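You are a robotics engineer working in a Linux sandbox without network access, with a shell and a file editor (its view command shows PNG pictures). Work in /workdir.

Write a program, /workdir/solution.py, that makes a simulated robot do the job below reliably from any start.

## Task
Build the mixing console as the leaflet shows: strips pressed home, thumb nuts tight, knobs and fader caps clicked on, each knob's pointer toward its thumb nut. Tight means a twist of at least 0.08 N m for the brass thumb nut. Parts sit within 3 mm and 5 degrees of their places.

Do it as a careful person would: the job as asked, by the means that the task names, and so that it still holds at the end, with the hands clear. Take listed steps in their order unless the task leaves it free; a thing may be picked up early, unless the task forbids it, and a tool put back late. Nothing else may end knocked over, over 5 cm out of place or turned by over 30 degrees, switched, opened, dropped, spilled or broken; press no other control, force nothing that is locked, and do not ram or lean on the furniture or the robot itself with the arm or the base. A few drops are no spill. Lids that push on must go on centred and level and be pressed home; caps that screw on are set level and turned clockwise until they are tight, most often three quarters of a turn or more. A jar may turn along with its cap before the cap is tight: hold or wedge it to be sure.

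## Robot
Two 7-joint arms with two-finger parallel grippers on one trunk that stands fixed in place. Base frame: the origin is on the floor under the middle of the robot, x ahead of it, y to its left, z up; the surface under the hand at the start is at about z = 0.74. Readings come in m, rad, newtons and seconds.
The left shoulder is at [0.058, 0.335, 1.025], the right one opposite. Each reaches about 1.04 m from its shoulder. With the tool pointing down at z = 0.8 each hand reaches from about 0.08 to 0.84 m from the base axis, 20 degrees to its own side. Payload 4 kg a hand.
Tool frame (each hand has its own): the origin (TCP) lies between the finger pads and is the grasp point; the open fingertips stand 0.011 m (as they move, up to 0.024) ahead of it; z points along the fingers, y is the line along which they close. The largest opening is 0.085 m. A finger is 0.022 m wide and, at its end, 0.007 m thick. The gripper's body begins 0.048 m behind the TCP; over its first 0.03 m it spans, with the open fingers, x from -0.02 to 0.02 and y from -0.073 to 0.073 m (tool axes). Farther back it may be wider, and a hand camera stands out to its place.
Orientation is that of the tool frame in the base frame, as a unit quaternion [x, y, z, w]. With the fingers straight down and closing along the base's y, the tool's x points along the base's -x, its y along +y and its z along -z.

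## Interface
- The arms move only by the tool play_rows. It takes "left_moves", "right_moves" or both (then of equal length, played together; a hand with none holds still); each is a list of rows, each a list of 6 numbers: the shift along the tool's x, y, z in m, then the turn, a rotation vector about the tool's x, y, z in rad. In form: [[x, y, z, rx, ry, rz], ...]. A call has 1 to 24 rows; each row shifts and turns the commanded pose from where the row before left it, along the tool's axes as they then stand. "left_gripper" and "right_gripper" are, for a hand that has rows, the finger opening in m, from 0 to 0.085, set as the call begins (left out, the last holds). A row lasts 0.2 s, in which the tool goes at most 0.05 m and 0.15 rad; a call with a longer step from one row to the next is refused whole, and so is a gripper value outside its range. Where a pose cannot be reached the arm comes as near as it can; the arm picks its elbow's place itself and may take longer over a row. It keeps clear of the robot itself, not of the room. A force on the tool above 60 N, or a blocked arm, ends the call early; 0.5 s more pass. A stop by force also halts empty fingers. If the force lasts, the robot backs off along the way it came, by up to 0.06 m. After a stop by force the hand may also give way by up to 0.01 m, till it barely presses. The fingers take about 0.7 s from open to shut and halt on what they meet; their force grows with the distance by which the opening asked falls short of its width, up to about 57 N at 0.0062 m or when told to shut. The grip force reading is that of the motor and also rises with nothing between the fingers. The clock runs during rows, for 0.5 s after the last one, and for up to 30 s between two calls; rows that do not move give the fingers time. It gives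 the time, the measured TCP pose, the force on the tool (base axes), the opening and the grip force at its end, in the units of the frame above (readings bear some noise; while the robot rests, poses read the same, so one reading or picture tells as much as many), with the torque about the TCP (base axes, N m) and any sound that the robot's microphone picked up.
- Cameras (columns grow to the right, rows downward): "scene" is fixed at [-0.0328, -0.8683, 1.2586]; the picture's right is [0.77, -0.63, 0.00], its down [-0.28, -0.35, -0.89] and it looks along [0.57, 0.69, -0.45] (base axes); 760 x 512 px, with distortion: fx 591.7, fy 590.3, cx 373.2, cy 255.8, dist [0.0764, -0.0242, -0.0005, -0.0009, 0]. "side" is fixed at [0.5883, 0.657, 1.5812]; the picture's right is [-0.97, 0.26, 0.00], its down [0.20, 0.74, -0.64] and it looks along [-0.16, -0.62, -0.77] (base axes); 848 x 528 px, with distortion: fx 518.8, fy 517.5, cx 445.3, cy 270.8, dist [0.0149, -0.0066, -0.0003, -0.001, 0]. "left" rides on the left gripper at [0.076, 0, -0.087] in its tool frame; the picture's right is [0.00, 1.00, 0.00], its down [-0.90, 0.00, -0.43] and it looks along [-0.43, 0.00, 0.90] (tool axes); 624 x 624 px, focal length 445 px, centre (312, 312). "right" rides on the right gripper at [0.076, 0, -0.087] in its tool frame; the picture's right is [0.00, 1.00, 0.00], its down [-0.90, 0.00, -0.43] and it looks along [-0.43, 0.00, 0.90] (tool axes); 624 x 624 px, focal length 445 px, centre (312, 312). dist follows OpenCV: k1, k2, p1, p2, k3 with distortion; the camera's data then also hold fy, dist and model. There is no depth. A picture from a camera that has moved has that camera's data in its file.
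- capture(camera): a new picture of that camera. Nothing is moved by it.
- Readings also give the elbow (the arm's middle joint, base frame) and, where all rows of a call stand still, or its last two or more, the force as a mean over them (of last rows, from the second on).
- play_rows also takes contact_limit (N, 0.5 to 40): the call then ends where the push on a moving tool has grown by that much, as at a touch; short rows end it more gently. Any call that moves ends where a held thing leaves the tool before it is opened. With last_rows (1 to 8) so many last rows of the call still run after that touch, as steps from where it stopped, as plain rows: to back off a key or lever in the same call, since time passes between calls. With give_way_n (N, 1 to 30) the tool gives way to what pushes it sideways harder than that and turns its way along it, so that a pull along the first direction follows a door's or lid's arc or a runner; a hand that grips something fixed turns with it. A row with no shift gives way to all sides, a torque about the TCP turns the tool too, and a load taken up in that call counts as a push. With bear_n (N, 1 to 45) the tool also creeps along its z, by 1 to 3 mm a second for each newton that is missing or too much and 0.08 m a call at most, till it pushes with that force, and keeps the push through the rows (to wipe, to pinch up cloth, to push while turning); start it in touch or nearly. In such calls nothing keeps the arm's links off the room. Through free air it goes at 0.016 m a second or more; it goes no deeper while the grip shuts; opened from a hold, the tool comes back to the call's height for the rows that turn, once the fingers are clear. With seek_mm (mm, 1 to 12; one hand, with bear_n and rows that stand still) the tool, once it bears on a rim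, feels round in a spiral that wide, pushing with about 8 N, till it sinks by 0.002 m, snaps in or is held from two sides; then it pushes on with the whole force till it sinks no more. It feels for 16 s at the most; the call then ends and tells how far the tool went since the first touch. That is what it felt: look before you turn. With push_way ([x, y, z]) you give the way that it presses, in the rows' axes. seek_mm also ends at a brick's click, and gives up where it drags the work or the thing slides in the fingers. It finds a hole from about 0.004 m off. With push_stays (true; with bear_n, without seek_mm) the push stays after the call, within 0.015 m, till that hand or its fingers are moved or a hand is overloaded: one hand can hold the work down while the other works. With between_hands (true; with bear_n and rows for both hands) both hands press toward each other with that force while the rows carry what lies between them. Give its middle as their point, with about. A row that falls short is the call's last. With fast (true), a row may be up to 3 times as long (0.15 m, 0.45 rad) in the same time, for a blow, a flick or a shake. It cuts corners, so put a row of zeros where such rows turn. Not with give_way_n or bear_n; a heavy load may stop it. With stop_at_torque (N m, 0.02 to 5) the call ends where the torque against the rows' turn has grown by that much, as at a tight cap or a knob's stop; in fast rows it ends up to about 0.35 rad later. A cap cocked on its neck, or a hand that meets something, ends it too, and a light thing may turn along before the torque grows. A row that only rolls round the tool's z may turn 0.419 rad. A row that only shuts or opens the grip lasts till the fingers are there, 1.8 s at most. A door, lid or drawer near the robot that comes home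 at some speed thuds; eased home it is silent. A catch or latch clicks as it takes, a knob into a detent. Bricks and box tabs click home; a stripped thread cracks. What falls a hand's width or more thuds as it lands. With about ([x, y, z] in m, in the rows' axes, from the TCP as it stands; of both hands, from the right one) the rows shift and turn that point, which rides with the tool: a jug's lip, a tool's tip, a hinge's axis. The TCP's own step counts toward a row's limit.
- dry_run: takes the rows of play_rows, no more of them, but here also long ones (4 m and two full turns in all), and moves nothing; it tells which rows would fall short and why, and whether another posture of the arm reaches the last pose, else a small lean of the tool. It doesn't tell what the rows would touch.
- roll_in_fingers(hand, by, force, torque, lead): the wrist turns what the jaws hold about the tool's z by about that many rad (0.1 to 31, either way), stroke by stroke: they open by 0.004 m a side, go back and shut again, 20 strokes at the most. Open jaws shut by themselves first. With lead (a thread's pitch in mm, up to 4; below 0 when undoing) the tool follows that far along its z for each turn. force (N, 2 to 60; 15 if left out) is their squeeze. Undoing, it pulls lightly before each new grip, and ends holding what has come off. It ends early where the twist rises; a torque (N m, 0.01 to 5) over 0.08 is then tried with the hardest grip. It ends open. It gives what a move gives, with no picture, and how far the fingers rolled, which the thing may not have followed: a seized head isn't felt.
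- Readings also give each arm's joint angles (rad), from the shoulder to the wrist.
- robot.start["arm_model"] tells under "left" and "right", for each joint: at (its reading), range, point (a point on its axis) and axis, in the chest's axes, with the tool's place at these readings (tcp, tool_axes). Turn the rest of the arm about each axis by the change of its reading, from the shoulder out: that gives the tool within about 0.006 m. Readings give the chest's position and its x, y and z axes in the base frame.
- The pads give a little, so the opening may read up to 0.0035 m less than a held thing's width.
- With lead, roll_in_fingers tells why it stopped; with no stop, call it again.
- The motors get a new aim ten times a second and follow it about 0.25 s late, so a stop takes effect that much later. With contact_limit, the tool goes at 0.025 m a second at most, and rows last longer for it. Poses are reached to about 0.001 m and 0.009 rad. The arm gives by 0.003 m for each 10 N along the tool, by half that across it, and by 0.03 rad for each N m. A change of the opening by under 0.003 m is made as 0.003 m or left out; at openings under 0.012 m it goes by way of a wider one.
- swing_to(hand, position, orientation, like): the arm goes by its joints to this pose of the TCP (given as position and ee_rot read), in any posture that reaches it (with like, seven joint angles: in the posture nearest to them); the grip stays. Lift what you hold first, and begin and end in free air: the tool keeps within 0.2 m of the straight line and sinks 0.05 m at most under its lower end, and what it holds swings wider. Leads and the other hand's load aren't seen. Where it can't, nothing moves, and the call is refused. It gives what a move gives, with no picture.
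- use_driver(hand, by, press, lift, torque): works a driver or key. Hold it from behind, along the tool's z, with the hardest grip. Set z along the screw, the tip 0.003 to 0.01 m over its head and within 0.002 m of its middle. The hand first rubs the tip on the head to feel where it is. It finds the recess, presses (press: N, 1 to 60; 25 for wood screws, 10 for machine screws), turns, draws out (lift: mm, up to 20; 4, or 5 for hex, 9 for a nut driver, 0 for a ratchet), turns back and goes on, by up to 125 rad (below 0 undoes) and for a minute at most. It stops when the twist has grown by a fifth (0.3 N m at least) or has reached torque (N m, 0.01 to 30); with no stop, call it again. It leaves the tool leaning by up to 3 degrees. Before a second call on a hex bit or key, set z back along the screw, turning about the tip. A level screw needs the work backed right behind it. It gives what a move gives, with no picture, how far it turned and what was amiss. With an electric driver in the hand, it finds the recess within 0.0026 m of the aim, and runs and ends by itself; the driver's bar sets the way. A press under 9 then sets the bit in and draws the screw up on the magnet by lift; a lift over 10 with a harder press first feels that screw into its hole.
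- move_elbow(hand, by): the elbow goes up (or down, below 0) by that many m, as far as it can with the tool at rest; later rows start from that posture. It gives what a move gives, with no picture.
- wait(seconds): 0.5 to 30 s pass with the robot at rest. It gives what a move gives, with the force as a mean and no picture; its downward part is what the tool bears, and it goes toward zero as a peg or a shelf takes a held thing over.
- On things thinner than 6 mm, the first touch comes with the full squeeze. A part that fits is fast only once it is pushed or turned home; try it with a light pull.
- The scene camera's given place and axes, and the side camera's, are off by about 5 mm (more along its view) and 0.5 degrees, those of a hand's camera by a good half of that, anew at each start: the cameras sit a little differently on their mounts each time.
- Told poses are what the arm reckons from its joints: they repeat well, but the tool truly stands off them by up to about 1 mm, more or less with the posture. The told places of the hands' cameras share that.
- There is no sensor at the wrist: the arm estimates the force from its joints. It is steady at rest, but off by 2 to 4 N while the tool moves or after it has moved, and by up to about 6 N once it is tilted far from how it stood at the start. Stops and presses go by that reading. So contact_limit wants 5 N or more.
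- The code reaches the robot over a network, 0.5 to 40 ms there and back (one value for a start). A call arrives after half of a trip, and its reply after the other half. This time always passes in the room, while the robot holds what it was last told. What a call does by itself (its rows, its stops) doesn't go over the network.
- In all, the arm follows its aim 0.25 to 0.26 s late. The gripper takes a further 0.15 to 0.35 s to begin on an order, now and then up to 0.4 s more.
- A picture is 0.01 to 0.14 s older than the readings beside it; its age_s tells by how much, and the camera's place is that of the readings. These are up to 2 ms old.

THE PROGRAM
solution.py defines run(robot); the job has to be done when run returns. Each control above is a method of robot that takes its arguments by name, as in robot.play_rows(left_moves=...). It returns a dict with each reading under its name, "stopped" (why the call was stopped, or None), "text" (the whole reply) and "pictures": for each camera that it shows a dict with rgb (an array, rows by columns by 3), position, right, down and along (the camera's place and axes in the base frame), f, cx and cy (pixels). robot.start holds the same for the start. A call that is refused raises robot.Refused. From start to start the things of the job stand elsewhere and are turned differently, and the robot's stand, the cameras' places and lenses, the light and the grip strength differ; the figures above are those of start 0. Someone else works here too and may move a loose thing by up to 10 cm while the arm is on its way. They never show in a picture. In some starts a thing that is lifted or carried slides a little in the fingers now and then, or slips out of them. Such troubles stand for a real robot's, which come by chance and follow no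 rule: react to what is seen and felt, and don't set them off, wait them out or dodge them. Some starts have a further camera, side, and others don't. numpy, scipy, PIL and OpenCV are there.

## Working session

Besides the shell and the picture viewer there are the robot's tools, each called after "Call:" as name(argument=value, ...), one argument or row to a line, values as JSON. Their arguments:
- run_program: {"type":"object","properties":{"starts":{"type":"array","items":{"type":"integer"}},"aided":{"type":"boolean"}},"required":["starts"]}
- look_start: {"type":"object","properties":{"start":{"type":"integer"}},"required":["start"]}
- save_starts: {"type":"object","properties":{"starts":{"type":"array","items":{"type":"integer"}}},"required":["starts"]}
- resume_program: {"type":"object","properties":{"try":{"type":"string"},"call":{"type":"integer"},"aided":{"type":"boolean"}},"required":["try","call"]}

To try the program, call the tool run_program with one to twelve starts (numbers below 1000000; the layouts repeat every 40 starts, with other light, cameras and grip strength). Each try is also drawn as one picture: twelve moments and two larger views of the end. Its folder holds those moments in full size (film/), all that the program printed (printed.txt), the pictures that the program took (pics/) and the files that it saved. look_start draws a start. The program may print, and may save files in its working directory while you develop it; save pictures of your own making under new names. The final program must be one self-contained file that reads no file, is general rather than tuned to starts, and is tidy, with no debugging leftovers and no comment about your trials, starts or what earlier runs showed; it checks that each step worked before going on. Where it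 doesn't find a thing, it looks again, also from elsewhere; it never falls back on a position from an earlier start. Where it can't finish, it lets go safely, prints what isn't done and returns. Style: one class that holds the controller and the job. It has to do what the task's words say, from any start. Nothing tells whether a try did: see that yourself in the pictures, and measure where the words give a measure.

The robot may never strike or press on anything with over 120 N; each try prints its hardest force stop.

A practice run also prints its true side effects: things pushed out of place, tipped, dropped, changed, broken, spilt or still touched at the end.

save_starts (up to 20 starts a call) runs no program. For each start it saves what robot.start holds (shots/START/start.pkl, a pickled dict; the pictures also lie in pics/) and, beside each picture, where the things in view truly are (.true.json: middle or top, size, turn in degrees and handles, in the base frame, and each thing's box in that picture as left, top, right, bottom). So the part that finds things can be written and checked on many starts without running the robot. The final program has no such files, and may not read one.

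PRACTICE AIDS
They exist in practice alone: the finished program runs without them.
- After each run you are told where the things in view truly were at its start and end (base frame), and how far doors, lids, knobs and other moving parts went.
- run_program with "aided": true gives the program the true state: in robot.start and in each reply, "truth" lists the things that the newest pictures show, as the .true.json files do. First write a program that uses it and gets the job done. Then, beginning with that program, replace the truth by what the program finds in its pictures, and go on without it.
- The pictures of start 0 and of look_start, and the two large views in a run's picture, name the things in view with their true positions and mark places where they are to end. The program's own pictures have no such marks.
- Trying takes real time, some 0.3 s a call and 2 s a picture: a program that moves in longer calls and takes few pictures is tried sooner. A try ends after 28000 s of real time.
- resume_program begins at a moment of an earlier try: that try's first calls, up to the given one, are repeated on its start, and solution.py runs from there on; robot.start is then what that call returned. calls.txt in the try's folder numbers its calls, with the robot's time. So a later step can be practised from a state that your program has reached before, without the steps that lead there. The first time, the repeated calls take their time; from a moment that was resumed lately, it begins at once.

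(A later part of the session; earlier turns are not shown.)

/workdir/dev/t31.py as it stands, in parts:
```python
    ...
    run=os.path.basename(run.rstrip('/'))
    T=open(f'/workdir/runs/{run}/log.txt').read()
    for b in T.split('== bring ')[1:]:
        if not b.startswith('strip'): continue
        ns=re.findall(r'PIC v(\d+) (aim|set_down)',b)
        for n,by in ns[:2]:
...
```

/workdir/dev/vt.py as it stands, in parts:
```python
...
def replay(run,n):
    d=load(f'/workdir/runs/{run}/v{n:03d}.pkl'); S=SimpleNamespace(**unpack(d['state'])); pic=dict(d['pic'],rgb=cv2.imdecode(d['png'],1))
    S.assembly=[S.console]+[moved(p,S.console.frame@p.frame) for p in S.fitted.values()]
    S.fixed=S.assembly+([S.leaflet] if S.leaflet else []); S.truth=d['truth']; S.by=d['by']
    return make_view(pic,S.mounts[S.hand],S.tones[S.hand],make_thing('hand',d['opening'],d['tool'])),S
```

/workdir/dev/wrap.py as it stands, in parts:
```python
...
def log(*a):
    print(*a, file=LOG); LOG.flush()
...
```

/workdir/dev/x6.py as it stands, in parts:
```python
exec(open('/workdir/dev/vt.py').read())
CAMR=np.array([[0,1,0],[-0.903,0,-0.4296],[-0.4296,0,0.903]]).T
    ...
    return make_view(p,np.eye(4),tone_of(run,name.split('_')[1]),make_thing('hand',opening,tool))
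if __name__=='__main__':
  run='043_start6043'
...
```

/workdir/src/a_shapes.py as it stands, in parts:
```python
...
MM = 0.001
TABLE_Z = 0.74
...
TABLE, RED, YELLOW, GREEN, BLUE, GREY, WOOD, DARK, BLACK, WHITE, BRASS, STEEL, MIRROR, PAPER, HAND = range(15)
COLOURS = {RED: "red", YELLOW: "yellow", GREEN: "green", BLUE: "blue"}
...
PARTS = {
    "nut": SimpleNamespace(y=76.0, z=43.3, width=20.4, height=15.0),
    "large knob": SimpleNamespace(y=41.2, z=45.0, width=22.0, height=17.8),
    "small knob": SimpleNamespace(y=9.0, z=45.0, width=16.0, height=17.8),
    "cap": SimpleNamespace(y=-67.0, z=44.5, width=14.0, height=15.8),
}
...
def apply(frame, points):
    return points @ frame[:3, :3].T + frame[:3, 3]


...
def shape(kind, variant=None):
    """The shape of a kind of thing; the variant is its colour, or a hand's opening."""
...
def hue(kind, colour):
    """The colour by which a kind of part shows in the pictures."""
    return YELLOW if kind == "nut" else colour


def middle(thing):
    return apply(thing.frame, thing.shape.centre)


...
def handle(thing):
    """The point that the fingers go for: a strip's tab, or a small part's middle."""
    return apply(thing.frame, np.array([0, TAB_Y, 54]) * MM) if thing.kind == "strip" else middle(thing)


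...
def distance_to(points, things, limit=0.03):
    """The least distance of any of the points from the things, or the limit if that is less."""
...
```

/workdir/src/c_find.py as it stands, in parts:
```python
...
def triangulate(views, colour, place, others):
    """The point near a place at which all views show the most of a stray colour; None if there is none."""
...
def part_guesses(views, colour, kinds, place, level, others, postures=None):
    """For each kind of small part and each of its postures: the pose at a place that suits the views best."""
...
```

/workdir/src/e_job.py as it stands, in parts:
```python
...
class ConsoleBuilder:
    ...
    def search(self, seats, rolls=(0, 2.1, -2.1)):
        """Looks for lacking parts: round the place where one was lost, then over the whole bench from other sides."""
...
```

View /workdir/runs/045_start5/film.png

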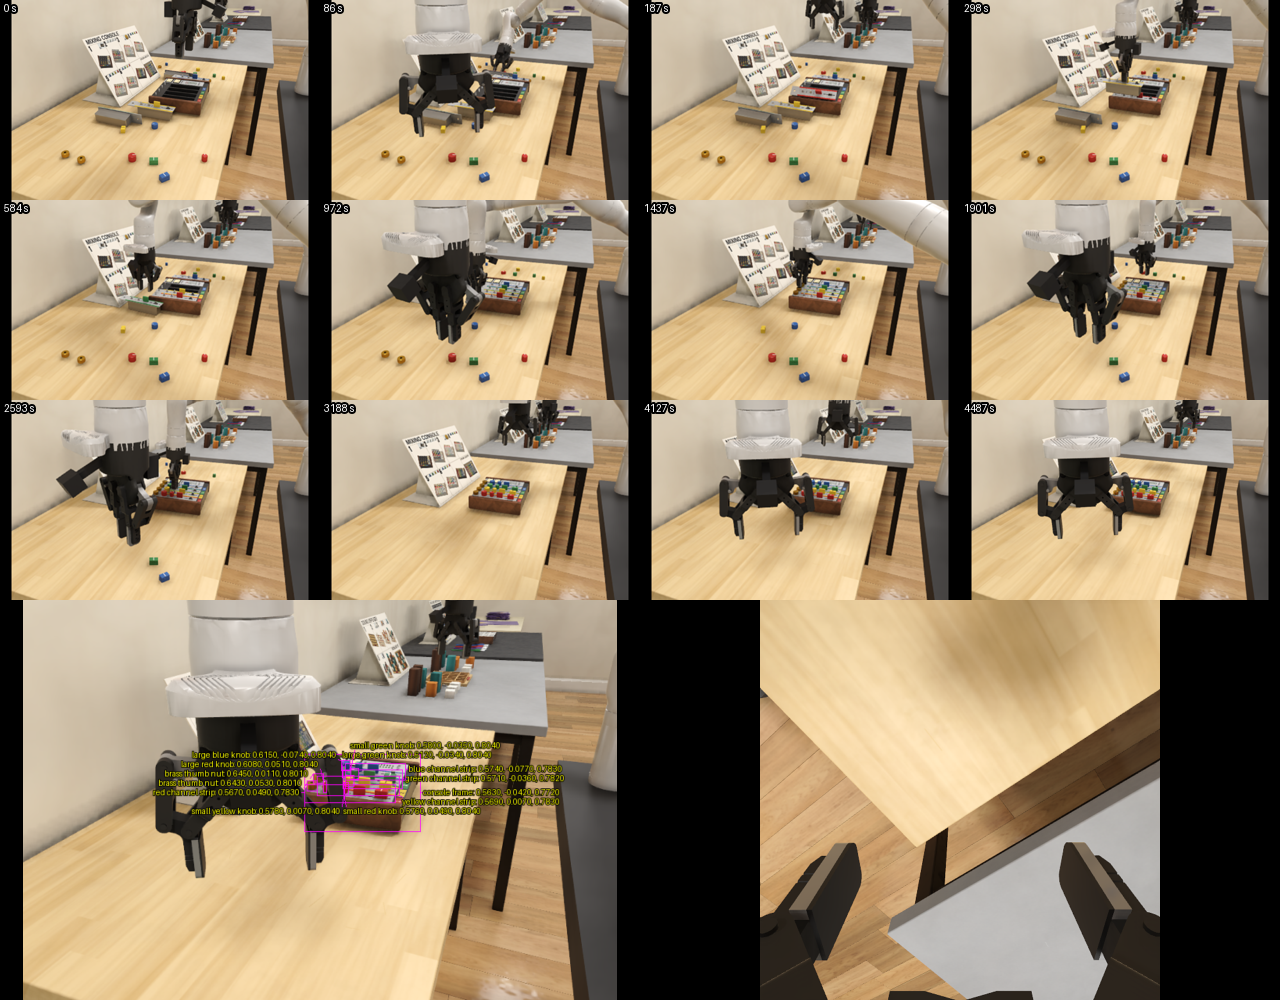

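```bash
cd /workdir; n=$(grep -n "did not go home" runs/045_start12/log.txt | head -1 | cut -d: -f1); sed -n "$((n-48)),$((n+16))p" runs/045_start12/log.txt | cut -c1-235
```

```text
   c672 t1625 l n1  [562.6 307.8 767.5|-141.8 t0.4] w20.9 [1.2 1.7 0.7] q0.2,0.8,0.2 r-0.53/-0.73 
   c673 t1627 l n3 L [562.9 308.2 788.3|-141.8 t0.5] w20.9 [ 0.9  1.1 -1. ] q0.2,0.8,0.2 r-0.53/-0.73 
   c674 t1629 l n9  [599.8 298.9 793.0|-89.8 t0.2] w20.9 [ 0.8  1.1 -1.2] q0.3,0.8,0.5 r-1.29/-1.64 
   c675 t1630 l n1  [599.8 301.0 778.2|-89.8 t0.1] w20.9 [ 0.4  0.4 -1.1] q0.3,0.9,0.4 r-1.28/-1.63 
   c676 t1632 l n8 L [599.8 300.2 767.5|-89.8 t0.0] w20.9 [0.4 1.  1.8] q0.3,0.9,0.4 r-1.27/-1.64 ['stopped in row 8 (left hand): the force on the tool changed by as much as was asked; the commanded pose now li']
   c677 t1633 l n1  [599.8 300.2 767.5|-89.8 t0.1] w32.5 [0.7 1.1 1.4] q0.3,0.9,0.4 r-1.27/-1.64 
   c678 t1634 l n1  [599.4 299.6 812.7|-89.8 t0.1] w32.5 [ 1.2  1.3 -0.7] q0.3,0.8,0.5 r-1.30/-1.64 
 pick nut [600.0 307.5 750.2|180.0 t90.0] left tool [600.0 281.1 766.4|-90.0 t45.0] rest [625.0 325.0 740.0|180.0 t0.0]
   c679 t1637 l n8  [600.7 231.7 816.2|-90.3 t45.0] w32.5 [ 0.9 -1.1  2.3] q0.9,1.2,0.8 r-1.94/-2.36 
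   c680 PIC v129 examine
      fit nut [ 0.   0.2 -0.  -0.   0.  -0. ] 130 0.97
  take_in 0.4s - [('large knob', 1, '[546.7 456.8 740.0|18.0 t0.0]', True, np.float64(0.26))] + [('large knob', 1, '[547.1 454.7 740.0|21.0 t0.0]', True, np.float64(0.19))]
  examine [600.0 306.0 750.2|178.6 t90.0]
   c681 t1638 l n2  [599.2 249.8 797.6|-90.2 t44.9] w32.5 [ 1.4 -1.3  3.3] q0.9,1.2,0.8 r-1.93/-2.38 
   c682 t1639 l n1  [600.2 266.8 782.4|-89.7 t44.9] w32.5 [ 0.7 -0.8  2.6] q0.8,1.2,0.8 r-1.93/-2.39 
   c683 t1640 l n1  [599.9 267.5 781.5|-90.1 t45.0] w32.5 [ 1.5 -1.5  2.9] q0.8,1.2,0.8 r-1.93/-2.39 
   c684 t1640 l n1  [600.1 267.4 781.7|-90.0 t44.9] w32.5 [ 1.5 -1.3  2.8] q0.8,1.2,0.8 r-1.93/-2.39 
   c685 t1642 l n6 L [600.7 281.0 766.2|-90.1 t45.3] w32.5 [ 1.8 -1.8  3.3] q0.8,1.2,0.8 r-1.93/-2.42 
   c686 t1644 l n1  [600.5 281.0 766.3|-90.2 t45.3] w20.9 [ 1.7 -1.4  3. ] q0.8,1.2,0.8 r-1.94/-2.42 
   c687 t1645 l n3 L [600.3 281.1 786.6|-90.0 t45.3] w20.9 [ 2.4 -1.1  1.4] q0.8,1.2,0.8 r-1.92/-2.40 
   c688 t1648 l n14  [625.1 341.2 793.0|-90.1 t45.3] w20.9 [ 2.2  1.4 -3.3] q-0.4,1.1,-0.0 r-0.81/-0.81 
   c689 t1649 l n1  [625.2 340.7 777.2|-90.1 t45.0] w20.9 [ 2.   1.3 -1.6] q-0.4,1.1,-0.0 r-0.79/-0.80 
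   c690 t1652 l n7 L [625.2 341.2 766.1|-89.8 t44.9] w20.9 [ 1.8  1.  -0.6] q-0.4,1.1,-0.0 r-0.78/-0.79 ['stopped in row 7 (left hand): the force on the tool changed by as much as was asked; the commanded pose now li']
   c691 t1653 l n1  [625.2 341.3 766.0|-89.8 t44.9] w32.8 [ 1.7  1.1 -1. ] q-0.4,1.1,-0.0 r-0.78/-0.79 
   c692 t1653 l n1  [624.5 372.9 797.3|-89.8 t44.9] w32.8 [ 0.4  1.8 -2.9] q-0.4,1.1,0.0 r-0.81/-0.82 
 pick nut [625.0 325.0 740.0|180.0 t0.0] left tool [625.0 325.0 769.7|180.0 t0.0] rest None
   c693 t1658 l n17  [625.5 324.9 840.8|-180.0 t0.4] w32.8 [0.6 1.7 0.3] q0.0,0.8,-0.0 r-0.01/-0.02 
   c694 PIC v130 examine
      fit nut [-0.  0.  0.  0. -0. -0.] 119 0.94
  examine [625.2 325.5 740.1|180.0 t0.0]
   c695 t1660 l n2  [624.6 325.4 814.7|-179.9 t0.3] w32.8 [ 1.8  0.5 -1.2] q0.0,0.8,0.0 r-0.01/-0.02 
   c696 t1661 l n1  [625.6 325.5 792.0|-179.9 t0.5] w32.8 [0.8 1.6 0.6] q-0.0,0.9,-0.0 r-0.00/-0.01 
   c697 t1662 l n1  [625.3 325.6 791.5|179.5 t0.3] w32.8 [1.2 2.1 0.2] q0.0,0.9,-0.0 r-0.00/-0.01 
   c698 t1663 l n1  [624.9 325.8 791.5|-179.9 t0.3] w32.8 [ 1.6  1.4 -0.3] q0.0,0.9,-0.0 r-0.01/-0.02 
   c699 t1664 l n6 L [625.0 325.5 769.9|-179.9 t0.4] w32.8 [ 0.9  1.2 -0.3] q0.0,0.9,0.0 r-0.01/-0.02 
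   c700 t1666 l n1  [624.9 325.5 770.0|-179.9 t0.4] w20.0 [1.  1.4 0. ] q0.0,0.9,0.0 r-0.01/-0.02 
   c701 t1667 l n3 L [624.8 325.4 789.9|-179.9 t0.4] w20.0 [ 1.6  1.1 -1.8] q0.0,0.9,0.0 r-0.01/-0.02 
   c702 t1671 l n16  [627.2 -25.5 855.2|-90.3 t0.5] w20.0 [ 0.7  1.1 -1. ] q0.7,1.0,0.4 r-1.97/-2.13 
   c703 t1672 l n3 L [627.0 -26.6 840.8|-89.8 t0.2] w20.0 [1.4 2.  0.4] q0.7,1.1,0.4 r-1.98/-2.14 
   c704 PIC v131 aim
      fit console [-0.7  0.1  0.6  0.   0.   0.8] 565 0.71
      fit nut [-0.8 -0.  -0.   0.  -0.   0. ] 71 0.90
  aim ('[626.4 -25.1 824.2|-89.8 t0.0]', 'held', '[-0.5 -0.0 29.9|0.0 t0.0]')
   c705 t1673 l n1  [626.3 -24.9 837.6|-89.8 t0.2] w20.0 [ 1.   1.8 -0.4] q0.7,1.1,0.4 r-1.97/-2.14 
   c706 t1675 l n4 L [627.0 -25.3 832.1|-89.8 t0.2] w20.0 [1.  1.3 0.7] q0.7,1.1,0.4 r-1.97/-2.14 ['stopped in row 4 (left hand): the force on the tool changed by as much as was asked; the commanded pose now li']
   c707 t1699 l n0  [628.7 -21.7 837.0|160.0 t0.5] w0.0 [ 1.7  2.  -0.7] q0.6,1.1,0.0 r-0.20/-0.21 ['fingers rolled: 5.061', 'strokes: 2', 'stopped: the grip shut on nothing']
   c708 t1701 l n1  [628.6 -21.7 836.9|160.1 t0.5] w28.7 [ 1.2  1.9 -1.2] q0.6,1.1,0.0 r-0.20/-0.21 
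   c709 t1702 l n1  [628.8 -21.5 881.1|160.1 t0.4] w28.7 [ 1.5  1.2 -0.9] q0.6,1.0,0.0 r-0.20/-0.21 
!!  RuntimeError('the nut did not go home')
!! attempt bring RuntimeError('the nut did not go home')
   c710 t1702 l n2  [629.2 -22.3 932.3|160.1 t0.4] w28.7 [ 1.8  0.9 -1.1] q0.6,1.0,0.0 r-0.20/-0.21 
   c711 t1707 l n16  [541.2 10.8 1052.2|-93.7 t0.1] w85.3 [1.5 0.1 0.2] q0.7,0.7,0.4 r-1.96/-2.10 
   c712 PIC v132 look_at
      fit console [ 0.7  0.1 -0.6 -0.  -0.  -1.6] 2462 0.92
== bring nut blue call 712 real 1924
 INSPECT nut None [626.4 -25.7 794.2|-90.1 t0.0] False 0.00
   c713 t1711 l n7  [626.3 -25.8 900.9|-92.1 t0.2] w85.3 [ 1.2  1.4 -0.9] q0.7,1.0,0.3 r-1.98/-2.10 
   c714 PIC v133 look_at
   c715 t1715 l n18  [626.5 -26.0 903.1|147.8 t0.1] w85.3 [ 1.   1.  -0.1] q0.6,1.0,-0.0 r-0.01/-0.01 
   c716 PIC v134 look_at
   c717 t1720 l n18  [626.1 -25.6 901.6|27.3 t0.3] w85.3 [1.8 1.2 0.2] q0.4,1.0,-0.4 r1.98/2.10 
   c718 PIC v135 look_at
 inspected [('nut', None, '[625.1 -16.1 803.8|-95.1 t89.3]')]
 pick nut [625.1 -16.1 803.8|-95.1 t89.3] left tool [600.7 -13.9 820.9|-5.1 t35.7] rest [600.0 225.0 740.0|160.0 t0.0]
   c719 t1735 l n9  [560.1 -10.2 878.6|-5.1 t35.7] w24.9 [ 2.1 -0.6 -0.5] q0.8,0.6,0.0 r1.54/1.52 
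```

```bash
cd /workdir; n=$(grep -n "TWIST" runs/045_start18/log.txt | head -1 | cut -d: -f1); sed -n "$((n-75)),$((n+120))p" runs/045_start18/log.txt | grep -v "^   c[0-9]* t" | cut -c1-200
```

```text
DROP large knob yellow 19 20 [-47.9 50.3 112.6|89.8 t0.3]
!!  Dropped('dropped')
!! attempt bring Dropped('dropped')
   c695 PIC v133 look_at
      fit console [-1.1 -0.3 -0.4 -0.   0.   0.1] 2766 0.94
  take_in 0.3s - [] + [('large knob', 2, '[431.7 -16.4 793.2|-6.0 t0.0]', False, np.float64(0.34))]
== bring large knob yellow call 695 real 2238
 INSPECT large knob 2 [431.7 -16.4 793.2|-6.0 t0.0] False 0.34
   c697 PIC v134 look_at
   c699 PIC v135 look_at
   c701 PIC v136 look_at
 inspected [('large knob', 2, '[429.0 -17.3 801.2|-101.9 t17.5]')]
 pick large knob [429.0 -17.3 801.2|-101.9 t17.5] right tool [437.2 -19.1 827.9|139.3 t17.5] rest None
   c704 PIC v137 examine
      fit large knob [ -0.3   0.1   0.    0.    0.  -20. ] 119 0.77
  examine [428.9 -17.7 801.2|-103.0 t17.5]
   c714 PIC v138 aim
      fit console [ 0.1 -0.1  1.  -0.   0.  -0.1] 843 0.64
      fit large knob [ -0.5   0.4   0.   -0.   -0.  -51.2] 49 0.60
      fit large knob [  0.    0.1   0.   -0.   -0.  -59.9] 52 0.63
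      fit large knob [  0.   0.   0.   0.  -0. -63.] 51 0.62
      fit large knob [ -0.    0.    0.    0.   -0.  -53.5] 50 0.62
      fit large knob [  0.   -0.    0.    0.   -0.  -65.9] 53 0.63
      fit large knob [  0.   -0.    0.    0.   -0.  -67.8] 54 0.64
      fit strip [-0.4  0.   0.   0.  -0.   1.4] 104 0.94
  aim ('[429.2 -16.5 823.8|-142.3 t0.0]', 'held', '[-0.7 0.4 28.0|-145.0 t0.0]')
   c718 PIC v139 aim
      fit console [-0.2 -0.3 -0.5  0.   0.  -0. ] 755 0.59
      fit large knob [  0.3   0.1   0.    0.   -0.  -63.5] 47 0.53
      fit large knob [ 0.   0.1  0.   0.  -0.  19.5] 46 0.53
      fit strip [ 0.1  0.1 -0.   0.   0.   2.9] 147 0.82
  aim ('[429.2 -16.7 823.2|-144.7 t0.0]', 'held', '[-0.3 0.6 28.0|-147.5 t0.0]')
   c731 PIC v140 check_seat
      fit console [ 0.   0.1  0.1  0.   0.  -0.2] 1161 0.71
      fit strip [0.  0.1 0.  0.  0.  4.3] 222 0.89
      fit large knob [ -0.3  -0.4   0.2   0.    0.  -61.6] 125 0.97
 TWIST -20.1
   c740 PIC v141 check_seat
      fit console [-0.   0.1  0.1  0.   0.  -0.8] 1332 0.73
      fit strip [-0.   0.1  0.   0.   0.   4.1] 231 0.79
      fit large knob [ -0.2  -0.4   0.1   0.    0.  -62.5] 123 0.95
 TWIST -20.1
   c749 PIC v142 check_seat
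      fit console [ 0.  -0.1 -0.2  0.   0.   0.5] 1275 0.72
      fit strip [-0.1  0.1  0.   0.   0.   4.6] 216 0.77
      fit large knob [ -0.2  -0.4   0.2   0.    0.  -90.3] 126 0.96
 TWIST -20.1
   c758 PIC v143 check_seat
      fit console [-0.1 -0.  -0.1  0.   0.  -0.3] 1252 0.71
      fit strip [-0.   0.1  0.   0.   0.   3.9] 210 0.75
      fit large knob [ -0.2  -0.4   0.2   0.    0.  -57.9] 121 0.94
 TWIST -20.1
!!  RuntimeError('its pointer is not toward the thumb nut')
!! attempt bring RuntimeError('its pointer is not toward the thumb nut')
   c769 PIC v144 look_at
      fit console [-0.5  0.2  0.5  0.   0.   0.2] 2771 0.92
  take_in 0.3s - [] + [('large knob', 2, '[429.0 -17.0 793.2|12.0 t0.0]', False, np.float64(0.28))]
== bring large knob yellow call 769 real 2350
 INSPECT large knob 2 [429.0 -17.0 793.2|12.0 t0.0] False 0.28
   c771 PIC v145 look_at
   c773 PIC v146 look_at
   c775 PIC v147 look_at
 inspected [('large knob', 2, '[428.8 -17.4 795.1|3.0 t1.7]')]
 pick large knob [428.8 -17.4 795.1|3.0 t1.7] right tool [427.9 -17.4 823.0|-87.0 t1.7] rest None
   c778 PIC v148 examine
      fit large knob [ 0.1 -0.2  0.   0.   0.  24.6] 157 0.96
  examine [429.1 -17.6 795.1|4.4 t1.7]
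   c786 PIC v149 check_seat
      fit console [ 0.5  0.1 -0.4 -0.  -0.   2. ] 1388 0.75
      fit strip [ 0.   0.   0.  -0.  -0.   2.5] 317 0.77
      fit large knob [ 0.2 -0.1  0.1  0.   0.  52.9] 13 0.08
!!  RuntimeError('the large knob is not in its seat')
!! attempt bring RuntimeError('the large knob is not in its seat')
   c789 PIC v150 look_at
      fit console [-0.2 -0.3  0.5 -0.   0.  -0.4] 2777 0.92
  take_in 0.3s - [] + [('large knob', 2, '[443.3 -35.9 793.2|12.0 t0.0]', False, np.float64(0.27))]
 PRESS_TOP
 PRESS_TOP
 PRESS_TOP
```

```bash
cd /workdir; cat > dev/x9.py <<'E'
exec(open('/workdir/dev/vt.py').read())
import re
from multiprocessing import Pool
def inspections(run):
    L=open(f'/workdir/runs/{run}/log.txt').read().split('\n'); out=[]; cur=None
    for l in L:
        m=re.match(r' INSPECT (.*) (\S+) \[(\S+) (\S+) (\S+)\|',l)
        if m: cur=dict(run=run,kind=m[1],colour=None if m[2]=='None' else int(m[2]),at=np.array([float(m[i]) for i in (3,4,5)])/1000,views=[])
        m=re.search(r'PIC v(\d+)',l)
        if m and cur is not None: cur['views'].append(int(m[1]))
        if l.startswith(' inspected') and cur: cur['result']=l[11:]; out.append(cur); cur=None
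    return out
def setup(c):
    vs=[replay(c['run'],n) for n in c['views']]; S=vs[0][1]; views=[v for v,_ in vs]
    part=min(S.loose,key=lambda p:np.linalg.norm(p.frame[:3,3]-c['at']))
    colour=hue(part.kind,part.colour); loose=[p for p in S.loose if p is not part]
    kinds=[k for k in PARTS if any(hue(k,b)==colour and (k,b) not in S.fitted for b in COLOURS)]
    truth=[t for _,s in vs for t in s.truth or [] if 'strip' not in t['name'] and 'console' not in t['name'] and (COLOURS[colour] in t['name'] or colour==YELLOW and 'nut' in t['name']) and np.linalg.norm(np.array(t['centre'])-handle(part))<0.03]
    return views,colour,kinds,handle(part),S.fixed+[p for p in loose if p.sure],(min(truth,key=lambda t:np.linalg.norm(np.array(t['centre'])-handle(part))) if truth else None)
def job(c):
    views,colour,kinds,place,others,t=setup(c)
    centre=triangulate(views,colour,place,others)
    if centre is None: return f"{c['run']} v{c['views'][0]} none; truth {t and t['name']}"
    level = TABLE_Z if centre[2] < TABLE_Z + 0.02 else centre[2] - 9 * MM
    G=part_guesses(views,colour,kinds,centre,level,others)
    d=lambda g:'%s t%.0f d%.2f pen%.1f%s'%(g.kind,np.degrees(np.arccos(g.frame[2,2])),g.doubt,-1000*distance_to(apply(g.frame,g.shape.surface),others,0),' e%.1f'%(1000*np.linalg.norm(middle(g)-t['centre'])) if t else '')
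    return f"{c['run'][4:]} v{c['views'][0]} {'deck' if level>TABLE_Z else 'tabl'} [{t and t['name']} t{t and t['tilt']}] "+' | '.join(d(g) for g in G[:3])
if __name__=='__main__':
    C=[c for s in (2,5,7,12,18,26) for c in inspections(f'045_start{s}') if c['kind']!='strip' and c['views']]
    print(len(C))
    with Pool(2) as P: R=P.map(job,C,1)
    open('/workdir/dev/insp.txt','w').write('\n'.join(R))
E
time OMP_NUM_THREADS=1 python3 dev/x9.py; wc -l dev/insp.txt; cut -c1-175 dev/insp.txt | head -150
```

```text
168
167 dev/insp.txt
start2 v81 deck [brass thumb nut t90] nut t91 d0.24 pen1.3 e0.8 | nut t87 d0.28 pen1.4 e1.7 | nut t165 d0.31 pen1.2 e1.0
start2 v86 deck [brass thumb nut t90] nut t92 d0.23 pen1.3 e0.8 | nut t86 d0.28 pen1.3 e1.7 | nut t173 d0.31 pen1.3 e2.5
start2 v91 deck [brass thumb nut t90] nut t93 d0.31 pen1.8 e1.5 | nut t171 d0.32 pen1.0 e1.3 | nut t81 d0.33 pen0.9 e2.0
start2 v99 deck [brass thumb nut t180] nut t176 d0.24 pen0.7 e1.3 | nut t82 d0.33 pen1.1 e2.2 | nut t95 d0.35 pen1.4 e1.3
start2 v110 deck [brass thumb nut t90] nut t91 d0.25 pen1.1 e1.6 | nut t90 d0.31 pen0.1 e1.9 | nut t165 d0.35 pen0.7 e1.7
045_start2 v117 none; truth None
045_start2 v120 none; truth None
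start2 v141 deck [brass thumb nut t90] nut t90 d0.26 pen1.4 e1.0 | nut t93 d0.30 pen1.1 e0.7 | nut t171 d0.35 pen0.0 e0.7
start2 v155 tabl [large red knob t90] large knob t90 d0.14 pen0.0 e2.2 | large knob t90 d0.15 pen0.0 e2.1 | large knob t0 d0.22 pen0.0 e2.1
start2 v183 deck [small red knob t0] small knob t4 d0.31 pen2.7 e1.4 | small knob t175 d0.36 pen2.3 e2.0 | cap t91 d0.46 pen1.4 e3.5
start2 v194 deck [small yellow knob t90] small knob t93 d0.14 pen1.2 e0.5 | small knob t90 d0.15 pen0.1 e1.4 | cap t95 d0.22 pen6.6 e6.1
045_start2 v197 none; truth None
start2 v201 deck [small yellow knob t90] small knob t90 d0.15 pen0.7 e0.9 | small knob t92 d0.16 pen1.3 e1.1 | cap t91 d0.23 pen5.8 e3.6
045_start2 v204 none; truth None
start2 v208 deck [small yellow knob t90] small knob t91 d0.16 pen1.1 e0.4 | small knob t88 d0.16 pen1.3 e0.4 | cap t90 d0.24 pen6.2 e4.4
start2 v211 deck [None tNone] small knob t91 d0.17 pen1.0 | small knob t90 d0.18 pen1.4 | cap t90 d0.24 pen6.3
start2 v214 deck [small yellow knob t90] small knob t90 d0.15 pen1.1 e1.0 | small knob t92 d0.16 pen1.4 e1.1 | cap t90 d0.24 pen5.7 e3.8
start2 v217 deck [small yellow knob t90] small knob t90 d0.18 pen0.6 e0.5 | small knob t92 d0.18 pen0.6 e0.8 | cap t90 d0.25 pen5.3 e3.5
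start2 v220 deck [None tNone] small knob t90 d0.18 pen0.7 | small knob t90 d0.18 pen0.7 | cap t82 d0.24 pen7.2
start2 v223 deck [None tNone] small knob t91 d0.18 pen1.3 | small knob t92 d0.18 pen0.7 | cap t82 d0.25 pen7.4
start2 v228 deck [small yellow knob t90] small knob t85 d0.18 pen1.3 e0.9 | small knob t85 d0.19 pen1.3 e0.8 | cap t83 d0.24 pen7.1 e4.7
start2 v233 deck [small yellow knob t90] small knob t94 d0.18 pen0.6 e0.6 | small knob t90 d0.18 pen1.2 e0.9 | cap t84 d0.25 pen6.6 e4.1
start2 v237 deck [small yellow knob t90] small knob t91 d0.18 pen1.1 e0.7 | small knob t90 d0.18 pen1.3 e0.5 | cap t89 d0.24 pen4.2 e6.4
start2 v248 deck [small green knob t0] small knob t3 d0.32 pen0.2 e1.2 | small knob t175 d0.36 pen1.5 e1.4 | cap t94 d0.43 pen4.4 e3.5
start2 v257 deck [None tNone] small knob t4 d0.41 pen2.3 | small knob t176 d0.47 pen2.3 | cap t95 d0.53 pen1.2
start2 v266 deck [None tNone] cap t90 d0.12 pen1.5 | cap t88 d0.13 pen1.3 | cap t7 d0.15 pen1.5
start2 v274 tabl [None tNone] cap t180 d0.10 pen0.0 | cap t0 d0.12 pen0.0 | cap t90 d0.15 pen0.0
start2 v290 deck [None tNone] cap t178 d0.28 pen0.8 | cap t2 d0.30 pen1.0 | cap t91 d0.31 pen0.2
start2 v294 deck [None tNone] cap t178 d0.30 pen0.7 | cap t2 d0.32 pen0.5 | cap t89 d0.33 pen0.0
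start2 v298 deck [None tNone] cap t180 d0.28 pen0.8 | cap t0 d0.31 pen0.8 | cap t90 d0.31 pen0.0
start2 v302 deck [None tNone] cap t180 d0.29 pen0.7 | cap t2 d0.31 pen0.9 | cap t88 d0.32 pen0.3
start2 v306 deck [None tNone] cap t180 d0.29 pen0.2 | cap t0 d0.31 pen0.2 | cap t90 d0.31 pen0.0
start2 v310 deck [None tNone] cap t180 d0.27 pen0.4 | cap t3 d0.30 pen1.4 | cap t91 d0.31 pen0.4
start2 v313 deck [None tNone] cap t180 d0.25 pen0.4 | cap t0 d0.27 pen0.7 | cap t89 d0.28 pen0.8
start2 v316 deck [None tNone] cap t180 d0.20 pen0.8 | cap t3 d0.22 pen1.0 | cap t89 d0.23 pen0.9
start2 v319 deck [None tNone] cap t180 d0.21 pen0.7 | cap t0 d0.23 pen0.7 | cap t90 d0.23 pen0.5
start2 v322 deck [None tNone] cap t177 d0.27 pen0.6 | cap t4 d0.29 pen0.6 | cap t88 d0.29 pen0.0
start2 v325 deck [None tNone] cap t178 d0.26 pen0.8 | cap t1 d0.31 pen1.2 | cap t92 d0.33 pen1.0
start2 v336 deck [None tNone] cap t4 d0.35 pen0.5 | cap t175 d0.40 pen0.3 | cap t97 d0.42 pen0.0
start5 v104 tabl [brass thumb nut t90] nut t90 d0.21 pen0.0 e1.0 | nut t180 d0.24 pen0.0 e2.5 | nut t90 d0.25 pen0.0 e0.5
start5 v114 deck [brass thumb nut t0] nut t4 d0.26 pen0.8 e2.5 | large knob t171 d0.29 pen2.5 e4.1 | large knob t7 d0.30 pen1.8 e3.2
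start5 v140 deck [large green knob t90] large knob t96 d0.19 pen1.3 e1.3 | large knob t86 d0.20 pen1.4 e1.1 | large knob t9 d0.24 pen1.3 e2.2
start5 v144 deck [large green knob t90] large knob t86 d0.19 pen1.4 e0.8 | large knob t97 d0.20 pen1.4 e1.3 | large knob t12 d0.23 pen1.3 e1.2
start5 v149 deck [large green knob t97] large knob t94 d0.19 pen1.3 e1.4 | large knob t86 d0.19 pen1.2 e1.7 | large knob t170 d0.24 pen1.4 e3.6
start5 v154 deck [large green knob t90] large knob t90 d0.25 pen1.4 e0.5 | large knob t91 d0.26 pen1.3 e0.9 | large knob t3 d0.31 pen1.0 e0.8
start5 v175 tabl [small red knob t90] small knob t90 d0.12 pen0.0 e1.7 | small knob t90 d0.13 pen0.0 e1.4 | small knob t0 d0.26 pen0.0 e1.6
start5 v184 deck [small yellow knob t1] small knob t178 d0.23 pen0.7 e0.6 | small knob t3 d0.23 pen0.4 e1.0 | cap t92 d0.30 pen3.8 e3.1
start5 v191 tabl [small yellow knob t180] small knob t180 d0.14 pen0.0 e0.6 | small knob t0 d0.21 pen0.0 e0.7 | small knob t90 d0.31 pen0.0 e1.4
start5 v197 tabl [small yellow knob t0] small knob t0 d0.13 pen0.0 e0.6 | small knob t180 d0.14 pen0.0 e0.7 | small knob t90 d0.26 pen0.0 e1.5
start5 v218 deck [None tNone] small knob t93 d0.23 pen1.5 | small knob t84 d0.23 pen1.2 | cap t91 d0.35 pen5.2
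start5 v222 deck [None tNone] small knob t94 d0.26 pen1.4 | small knob t85 d0.27 pen1.4 | small knob t14 d0.38 pen1.3
start5 v226 deck [None tNone] small knob t94 d0.23 pen1.4 | small knob t85 d0.24 pen1.4 | small knob t10 d0.35 pen1.4
start5 v230 deck [None tNone] small knob t99 d0.25 pen1.1 | small knob t87 d0.26 pen1.3 | small knob t170 d0.36 pen1.4
start5 v235 deck [None tNone] small knob t93 d0.24 pen1.5 | small knob t86 d0.24 pen1.4 | cap t82 d0.30 pen6.4
start5 v240 deck [None tNone] small knob t90 d0.25 pen1.3 | small knob t87 d0.26 pen1.4 | cap t84 d0.32 pen5.6
start5 v245 deck [None tNone] small knob t92 d0.25 pen1.5 | small knob t91 d0.26 pen1.5 | cap t81 d0.32 pen6.4
start7 v78 deck [brass thumb nut t0] nut t3 d0.23 pen2.0 e0.5 | nut t41 d0.35 pen1.4 e3.0 | large knob t174 d0.35 pen1.9 e3.3
start7 v88 tabl [None tNone] nut t180 d0.10 pen0.0 | nut t90 d0.25 pen0.0 | nut t90 d0.25 pen0.0
start7 v99 deck [brass thumb nut t0] nut t8 d0.24 pen0.2 e0.6 | large knob t173 d0.35 pen3.3 e1.4 | nut t178 d0.39 pen0.0 e1.9
start7 v116 tabl [None tNone] large knob t180 d0.04 pen0.0 | large knob t0 d0.09 pen0.0 | large knob t90 d0.16 pen0.0
start7 v127 deck [large yellow knob t90] large knob t84 d0.24 pen0.5 e0.9 | large knob t91 d0.26 pen0.0 e3.0 | large knob t166 d0.27 pen0.0 e1.1
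start7 v132 deck [large yellow knob t90] large knob t82 d0.29 pen1.0 e1.6 | large knob t97 d0.30 pen0.4 e1.3 | large knob t9 d0.31 pen0.6 e1.3
start7 v137 deck [large yellow knob t90] large knob t86 d0.28 pen0.1 e1.7 | large knob t95 d0.28 pen1.4 e0.9 | large knob t11 d0.31 pen1.0 e1.7
start7 v142 deck [large yellow knob t90] large knob t94 d0.31 pen0.2 e1.3 | large knob t9 d0.32 pen0.2 e1.3 | large knob t86 d0.33 pen0.0 e3.1
start7 v147 deck [large yellow knob t90] large knob t96 d0.30 pen0.0 e1.4 | large knob t84 d0.30 pen0.0 e1.4 | large knob t8 d0.32 pen0.0 e1.1
start7 v152 deck [large yellow knob t90] large knob t99 d0.30 pen0.8 e1.3 | large knob t83 d0.31 pen0.1 e2.5 | large knob t172 d0.32 pen1.2 e1.9
start7 v157 deck [large yellow knob t90] large knob t95 d0.27 pen1.2 e0.2 | large knob t85 d0.27 pen0.6 e1.1 | large knob t170 d0.30 pen1.2 e1.9
start7 v162 deck [large yellow knob t90] large knob t96 d0.29 pen0.8 e0.7 | large knob t85 d0.29 pen0.8 e1.1 | large knob t168 d0.32 pen1.3 e1.4
start7 v167 deck [large yellow knob t90] large knob t95 d0.31 pen1.3 e0.1 | large knob t85 d0.31 pen0.1 e1.6 | large knob t10 d0.33 pen0.5 e0.2
start7 v172 deck [large yellow knob t90] large knob t96 d0.31 pen1.3 e1.0 | large knob t86 d0.31 pen0.2 e1.6 | large knob t13 d0.34 pen0.6 e1.2
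start7 v178 deck [large yellow knob t90] large knob t95 d0.28 pen0.2 e1.4 | large knob t87 d0.28 pen0.0 e1.9 | large knob t170 d0.29 pen0.6 e0.7
start7 v183 deck [large yellow knob t90] large knob t96 d0.24 pen1.1 e1.3 | large knob t88 d0.26 pen0.0 e3.0 | large knob t170 d0.28 pen0.0 e1.0
start7 v188 deck [large yellow knob t90] large knob t86 d0.24 pen0.3 e1.5 | large knob t95 d0.25 pen1.4 e0.4 | large knob t166 d0.26 pen1.2 e1.6
start7 v193 deck [large yellow knob t90] large knob t96 d0.25 pen1.4 e1.2 | large knob t88 d0.27 pen0.0 e2.8 | large knob t10 d0.27 pen0.3 e1.0
start7 v198 deck [large yellow knob t90] large knob t93 d0.25 pen1.0 e1.0 | large knob t88 d0.26 pen0.0 e2.5 | large knob t166 d0.27 pen1.4 e1.5
start7 v203 deck [large yellow knob t90] large knob t87 d0.23 pen1.2 e0.4 | large knob t94 d0.23 pen1.2 e0.2 | large knob t170 d0.25 pen1.3 e1.7
start7 v208 deck [large yellow knob t90] large knob t94 d0.24 pen1.3 e0.4 | large knob t88 d0.25 pen0.1 e1.6 | large knob t170 d0.26 pen1.3 e1.9
start7 v213 deck [large yellow knob t90] large knob t86 d0.25 pen0.2 e1.7 | large knob t98 d0.25 pen1.0 e0.9 | large knob t8 d0.26 pen0.0 e0.8
start7 v218 deck [large yellow knob t90] large knob t83 d0.25 pen1.0 e1.4 | large knob t94 d0.25 pen0.2 e1.4 | large knob t5 d0.26 pen0.0 e1.1
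start7 v223 deck [large yellow knob t90] large knob t96 d0.24 pen1.4 e0.6 | large knob t87 d0.24 pen1.1 e1.3 | large knob t6 d0.26 pen1.0 e1.2
start7 v229 deck [large yellow knob t90] large knob t97 d0.24 pen0.9 e0.3 | large knob t82 d0.25 pen1.3 e0.7 | large knob t8 d0.27 pen0.8 e1.0
start7 v234 deck [large yellow knob t90] large knob t83 d0.26 pen0.8 e0.9 | large knob t97 d0.26 pen0.8 e0.5 | large knob t7 d0.28 pen0.3 e0.9
start7 v239 deck [large yellow knob t90] large knob t93 d0.26 pen0.4 e0.7 | large knob t85 d0.26 pen0.2 e1.2 | large knob t168 d0.27 pen1.3 e1.3
start7 v244 deck [large yellow knob t90] large knob t86 d0.25 pen0.9 e1.5 | large knob t96 d0.25 pen1.0 e1.1 | large knob t173 d0.28 pen1.4 e2.5
start7 v249 deck [large yellow knob t90] large knob t98 d0.24 pen0.8 e0.5 | large knob t82 d0.24 pen0.8 e1.2 | large knob t10 d0.27 pen0.6 e0.5
start7 v254 deck [large yellow knob t90] large knob t95 d0.23 pen0.4 e1.0 | large knob t88 d0.24 pen0.0 e1.8 | large knob t171 d0.26 pen0.6 e1.4
start7 v259 deck [large yellow knob t90] large knob t86 d0.27 pen1.2 e1.7 | large knob t94 d0.28 pen1.3 e0.8 | large knob t173 d0.30 pen1.4 e2.6
start7 v264 deck [large yellow knob t90] large knob t82 d0.27 pen1.2 e1.3 | large knob t93 d0.27 pen0.6 e1.0 | large knob t169 d0.29 pen0.4 e1.1
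start7 v269 deck [large yellow knob t90] large knob t85 d0.25 pen0.9 e1.2 | large knob t94 d0.25 pen1.4 e1.0 | large knob t170 d0.28 pen1.3 e2.1
start7 v274 deck [large yellow knob t90] large knob t93 d0.26 pen0.3 e0.7 | large knob t84 d0.26 pen0.5 e1.4 | large knob t7 d0.27 pen0.2 e0.9
start7 v280 deck [large yellow knob t90] large knob t85 d0.22 pen1.4 e1.1 | large knob t95 d0.22 pen0.5 e1.1 | large knob t171 d0.24 pen1.4 e2.1
start7 v285 deck [large yellow knob t90] large knob t93 d0.22 pen1.1 e0.6 | large knob t89 d0.22 pen0.0 e1.9 | large knob t7 d0.23 pen0.5 e0.9
start7 v288 deck [large yellow knob t90] large knob t97 d0.25 pen1.4 e0.9 | large knob t8 d0.30 pen0.0 e2.0 | large knob t84 d0.32 pen0.0 e3.9
start7 v292 deck [large yellow knob t90] large knob t90 d0.22 pen0.7 e0.5 | large knob t90 d0.22 pen0.6 e0.6 | large knob t165 d0.30 pen1.4 e2.3
start7 v303 deck [large green knob t0] large knob t3 d0.23 pen0.6 e1.2 | large knob t175 d0.28 pen1.4 e0.6 | large knob t90 d0.37 pen1.4 e1.2
start7 v312 deck [large blue knob t175] large knob t175 d0.19 pen0.0 e0.6 | large knob t5 d0.23 pen0.0 e1.4 | large knob t89 d0.30 pen0.7 e0.8
start7 v324 tabl [small red knob t90] small knob t90 d0.06 pen0.0 e1.2 | small knob t90 d0.07 pen0.0 e0.8 | small knob t0 d0.22 pen0.0 e1.3
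start7 v335 tabl [small yellow knob t90] cap t90 d0.27 pen6.2 e2.4 | cap t0 d0.28 pen5.7 e2.2 | cap t90 d0.28 pen6.2 e2.2
start7 v338 tabl [None tNone] cap t0 d0.13 pen0.0 | cap t180 d0.14 pen0.0 | cap t90 d0.14 pen0.0
start7 v689 deck [small green knob t180] small knob t180 d0.38 pen0.3 e0.6 | small knob t2 d0.44 pen0.7 e1.6 | cap t18 d0.48 pen7.3 e2.6
start7 v701 deck [None tNone] small knob t2 d0.46 pen2.5 | small knob t175 d0.50 pen2.2 | small knob t87 d0.59 pen1.9
start12 v91 deck [brass thumb nut t48] nut t166 d0.15 pen0.0 e2.2 | nut t97 d0.16 pen0.8 e1.8 | nut t80 d0.18 pen0.9 e2.6
start12 v97 tabl [brass thumb nut t90] nut t90 d0.19 pen0.0 e1.6 | nut t90 d0.23 pen0.0 e2.3 | nut t180 d0.29 pen0.0 e3.0
start12 v112 deck [brass thumb nut t0] nut t7 d0.22 pen1.6 e1.9 | large knob t180 d0.32 pen2.8 e2.0 | nut t172 d0.38 pen1.6 e1.9
start12 v125 tabl [brass thumb nut t90] nut t90 d0.19 pen0.0 e1.1 | nut t90 d0.24 pen0.0 e0.5 | nut t180 d0.31 pen0.0 e2.5
start12 v133 deck [brass thumb nut t90] nut t91 d0.22 pen0.1 e1.1 | nut t84 d0.28 pen0.1 e1.8 | nut t27 d0.32 pen1.3 e2.0
start12 v143 tabl [large red knob t90] large knob t90 d0.17 pen0.0 e1.7 | large knob t90 d0.17 pen0.0 e2.1 | large knob t180 d0.24 pen0.0 e2.1
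start12 v150 tabl [large red knob t90] large knob t90 d0.11 pen0.0 e1.5 | large knob t90 d0.12 pen0.0 e1.3 | large knob t0 d0.20 pen0.0 e1.0
start12 v173 deck [large blue knob t90] large knob t7 d0.27 pen0.7 e1.6 | large knob t170 d0.28 pen1.3 e2.3 | large knob t89 d0.28 pen0.0 e1.7
start12 v178 deck [large blue knob t126] large knob t17 d0.30 pen0.8 e2.5 | large knob t166 d0.31 pen0.1 e2.6 | large knob t94 d0.31 pen0.0 e1.8
start12 v183 deck [large blue knob t90] large knob t84 d0.30 pen1.2 e1.7 | large knob t172 d0.31 pen1.3 e2.7 | large knob t11 d0.31 pen1.4 e1.4
start12 v188 deck [large blue knob t90] large knob t84 d0.29 pen1.3 e1.8 | large knob t168 d0.30 pen1.1 e2.5 | large knob t10 d0.30 pen0.8 e1.8
start12 v193 deck [large blue knob t96] large knob t15 d0.33 pen1.8 e2.6 | large knob t171 d0.34 pen1.4 e3.1 | large knob t83 d0.34 pen1.1 e1.9
start12 v198 deck [large blue knob t90] large knob t93 d0.35 pen0.6 e0.4 | large knob t89 d0.35 pen0.5 e0.9 | large knob t3 d0.39 pen0.0 e0.6
start12 v249 deck [small yellow knob t90] small knob t81 d0.27 pen1.3 e1.1 | small knob t84 d0.27 pen1.4 e0.4 | cap t95 d0.35 pen4.3 e2.0
start12 v254 deck [small yellow knob t90] small knob t87 d0.27 pen1.4 e1.2 | small knob t87 d0.27 pen1.3 e1.2 | small knob t10 d0.35 pen0.6 e3.8
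start12 v258 deck [small yellow knob t90] small knob t94 d0.27 pen1.3 e1.3 | small knob t86 d0.27 pen1.1 e1.1 | cap t86 d0.32 pen5.3 e2.8
start12 v262 deck [small yellow knob t90] small knob t85 d0.25 pen1.4 e1.0 | small knob t98 d0.25 pen1.4 e1.0 | cap t82 d0.33 pen4.4 e1.3
start12 v265 deck [None tNone] small knob t92 d0.30 pen0.2 | small knob t90 d0.30 pen0.1 | small knob t12 d0.39 pen0.0
start12 v268 deck [None tNone] small knob t91 d0.29 pen1.2 | small knob t83 d0.29 pen1.2 | cap t82 d0.41 pen3.8
start12 v281 deck [small green knob t90] small knob t89 d0.17 pen1.3 e1.0 | small knob t88 d0.18 pen1.4 e1.5 | cap t89 d0.26 pen5.0 e2.0
start12 v292 deck [None tNone] small knob t88 d0.25 pen1.5 | small knob t89 d0.25 pen1.3 | cap t89 d0.34 pen4.8
start12 v310 deck [None tNone] cap t2 d0.28 pen1.1 | cap t178 d0.29 pen1.3 | cap t84 d0.31 pen0.2
start12 v320 tabl [None tNone] cap t90 d0.06 pen0.0 | cap t90 d0.07 pen0.0 | cap t180 d0.10 pen0.0
start12 v329 deck [None tNone] cap t83 d0.20 pen0.4 | cap t97 d0.21 pen0.4 | cap t176 d0.23 pen0.0
start18 v88 tabl [None tNone] nut t180 d0.18 pen0.0 | nut t90 d0.32 pen0.0 | nut t90 d0.32 pen0.0
start18 v93 tabl [None tNone] nut t180 d0.19 pen0.0 | nut t90 d0.36 pen0.0 | nut t90 d0.38 pen0.0
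start18 v102 tabl [brass thumb nut t0] nut t0 d0.12 pen0.0 e1.1 | nut t180 d0.26 pen0.0 e0.9 | large knob t180 d0.27 pen0.0 e1.8
start18 v108 deck [brass thumb nut t0] nut t6 d0.28 pen0.0 e1.5 | large knob t177 d0.38 pen1.4 e2.5 | nut t84 d0.39 pen0.0 e3.3
start18 v124 tabl [large red knob t90] large knob t90 d0.09 pen0.0 e1.4 | large knob t90 d0.09 pen0.0 e1.6 | large knob t0 d0.15 pen0.0 e1.2
start18 v134 deck [large yellow knob t18] large knob t17 d0.17 pen2.6 e0.4 | large knob t163 d0.18 pen2.5 e1.7 | large knob t93 d0.27 pen1.3 e0.7
start18 v145 deck [large yellow knob t0] large knob t2 d0.19 pen1.2 e0.7 | large knob t180 d0.19 pen2.2 e0.7 | large knob t93 d0.27 pen1.3 e0.8
start18 v151 deck [large yellow knob t0] large knob t0 d0.18 pen0.6 e1.0 | large knob t180 d0.18 pen1.4 e0.9 | large knob t87 d0.27 pen1.3 e1.2
start18 v161 tabl [large green knob t90] large knob t90 d0.09 pen0.0 e1.1 | large knob t90 d0.10 pen0.0 e1.1 | large knob t0 d0.16 pen0.0 e1.0
start18 v175 tabl [small red knob t90] small knob t90 d0.08 pen0.0 e0.6 | small knob t90 d0.09 pen0.0 e1.1 | small knob t0 d0.22 pen0.0 e1.3
start18 v184 tabl [small red knob t90] small knob t90 d0.08 pen0.0 e0.9 | small knob t90 d0.09 pen0.0 e1.2 | small knob t0 d0.23 pen0.0 e1.5
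start18 v201 tabl [small green knob t90] small knob t90 d0.10 pen0.0 e0.8 | small knob t90 d0.11 pen0.0 e0.8 | small knob t0 d0.24 pen0.0 e1.3
start18 v213 deck [None tNone] small knob t2 d0.30 pen0.9 | small knob t178 d0.35 pen1.4 | small knob t91 d0.43 pen0.0
start18 v229 deck [None tNone] cap t180 d0.29 pen0.0 | cap t3 d0.31 pen0.0 | cap t85 d0.33 pen0.0
start18 v232 deck [None tNone] cap t180 d0.20 pen0.0 | cap t0 d0.23 pen0.0 | cap t85 d0.26 pen0.5
start18 v243 deck [None tNone] cap t93 d0.37 pen2.7 | cap t90 d0.37 pen2.4 | cap t75 d0.41 pen6.6
start18 v247 deck [None tNone] cap t90 d0.47 pen3.6 | cap t89 d0.47 pen5.0 | cap t93 d0.55 pen7.0
start18 v252 deck [None tNone] cap t89 d0.49 pen4.4 | cap t86 d0.49 pen5.0 | cap t175 d0.58 pen7.7
start18 v257 deck [None tNone] cap t90 d0.47 pen4.5 | cap t92 d0.48 pen4.8 | cap t96 d0.55 pen6.2
start18 v261 deck [None tNone] cap t90 d0.40 pen3.9 | cap t89 d0.40 pen4.3 | cap t92 d0.49 pen5.9
start18 v266 deck [None tNone] cap t91 d0.39 pen3.4 | cap t90 d0.40 pen2.7 | cap t90 d0.49 pen4.0
start18 v271 tabl [None tNone] cap t90 d0.11 pen0.0 | cap t90 d0.11 pen0.0 | cap t0 d0.15 pen0.0
start18 v281 tabl [None tNone] cap t90 d0.16 pen0.0 | cap t90 d0.16 pen0.0 | cap t180 d0.35 pen0.0
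start26 v98 deck [brass thumb nut t0] nut t55 d0.44 pen1.2 e2.0 | nut t2 d0.46 pen0.0 e1.4 | nut t70 d0.47 pen1.1 e2.6
start26 v109 tabl [brass thumb nut t90] nut t90 d0.20 pen0.0 e0.9 | nut t90 d0.24 pen0.0 e1.1 | nut t180 d0.28 pen0.0 e2.6
real	6m46.264s
user	12m49.895s
sys	0m15.963s
```

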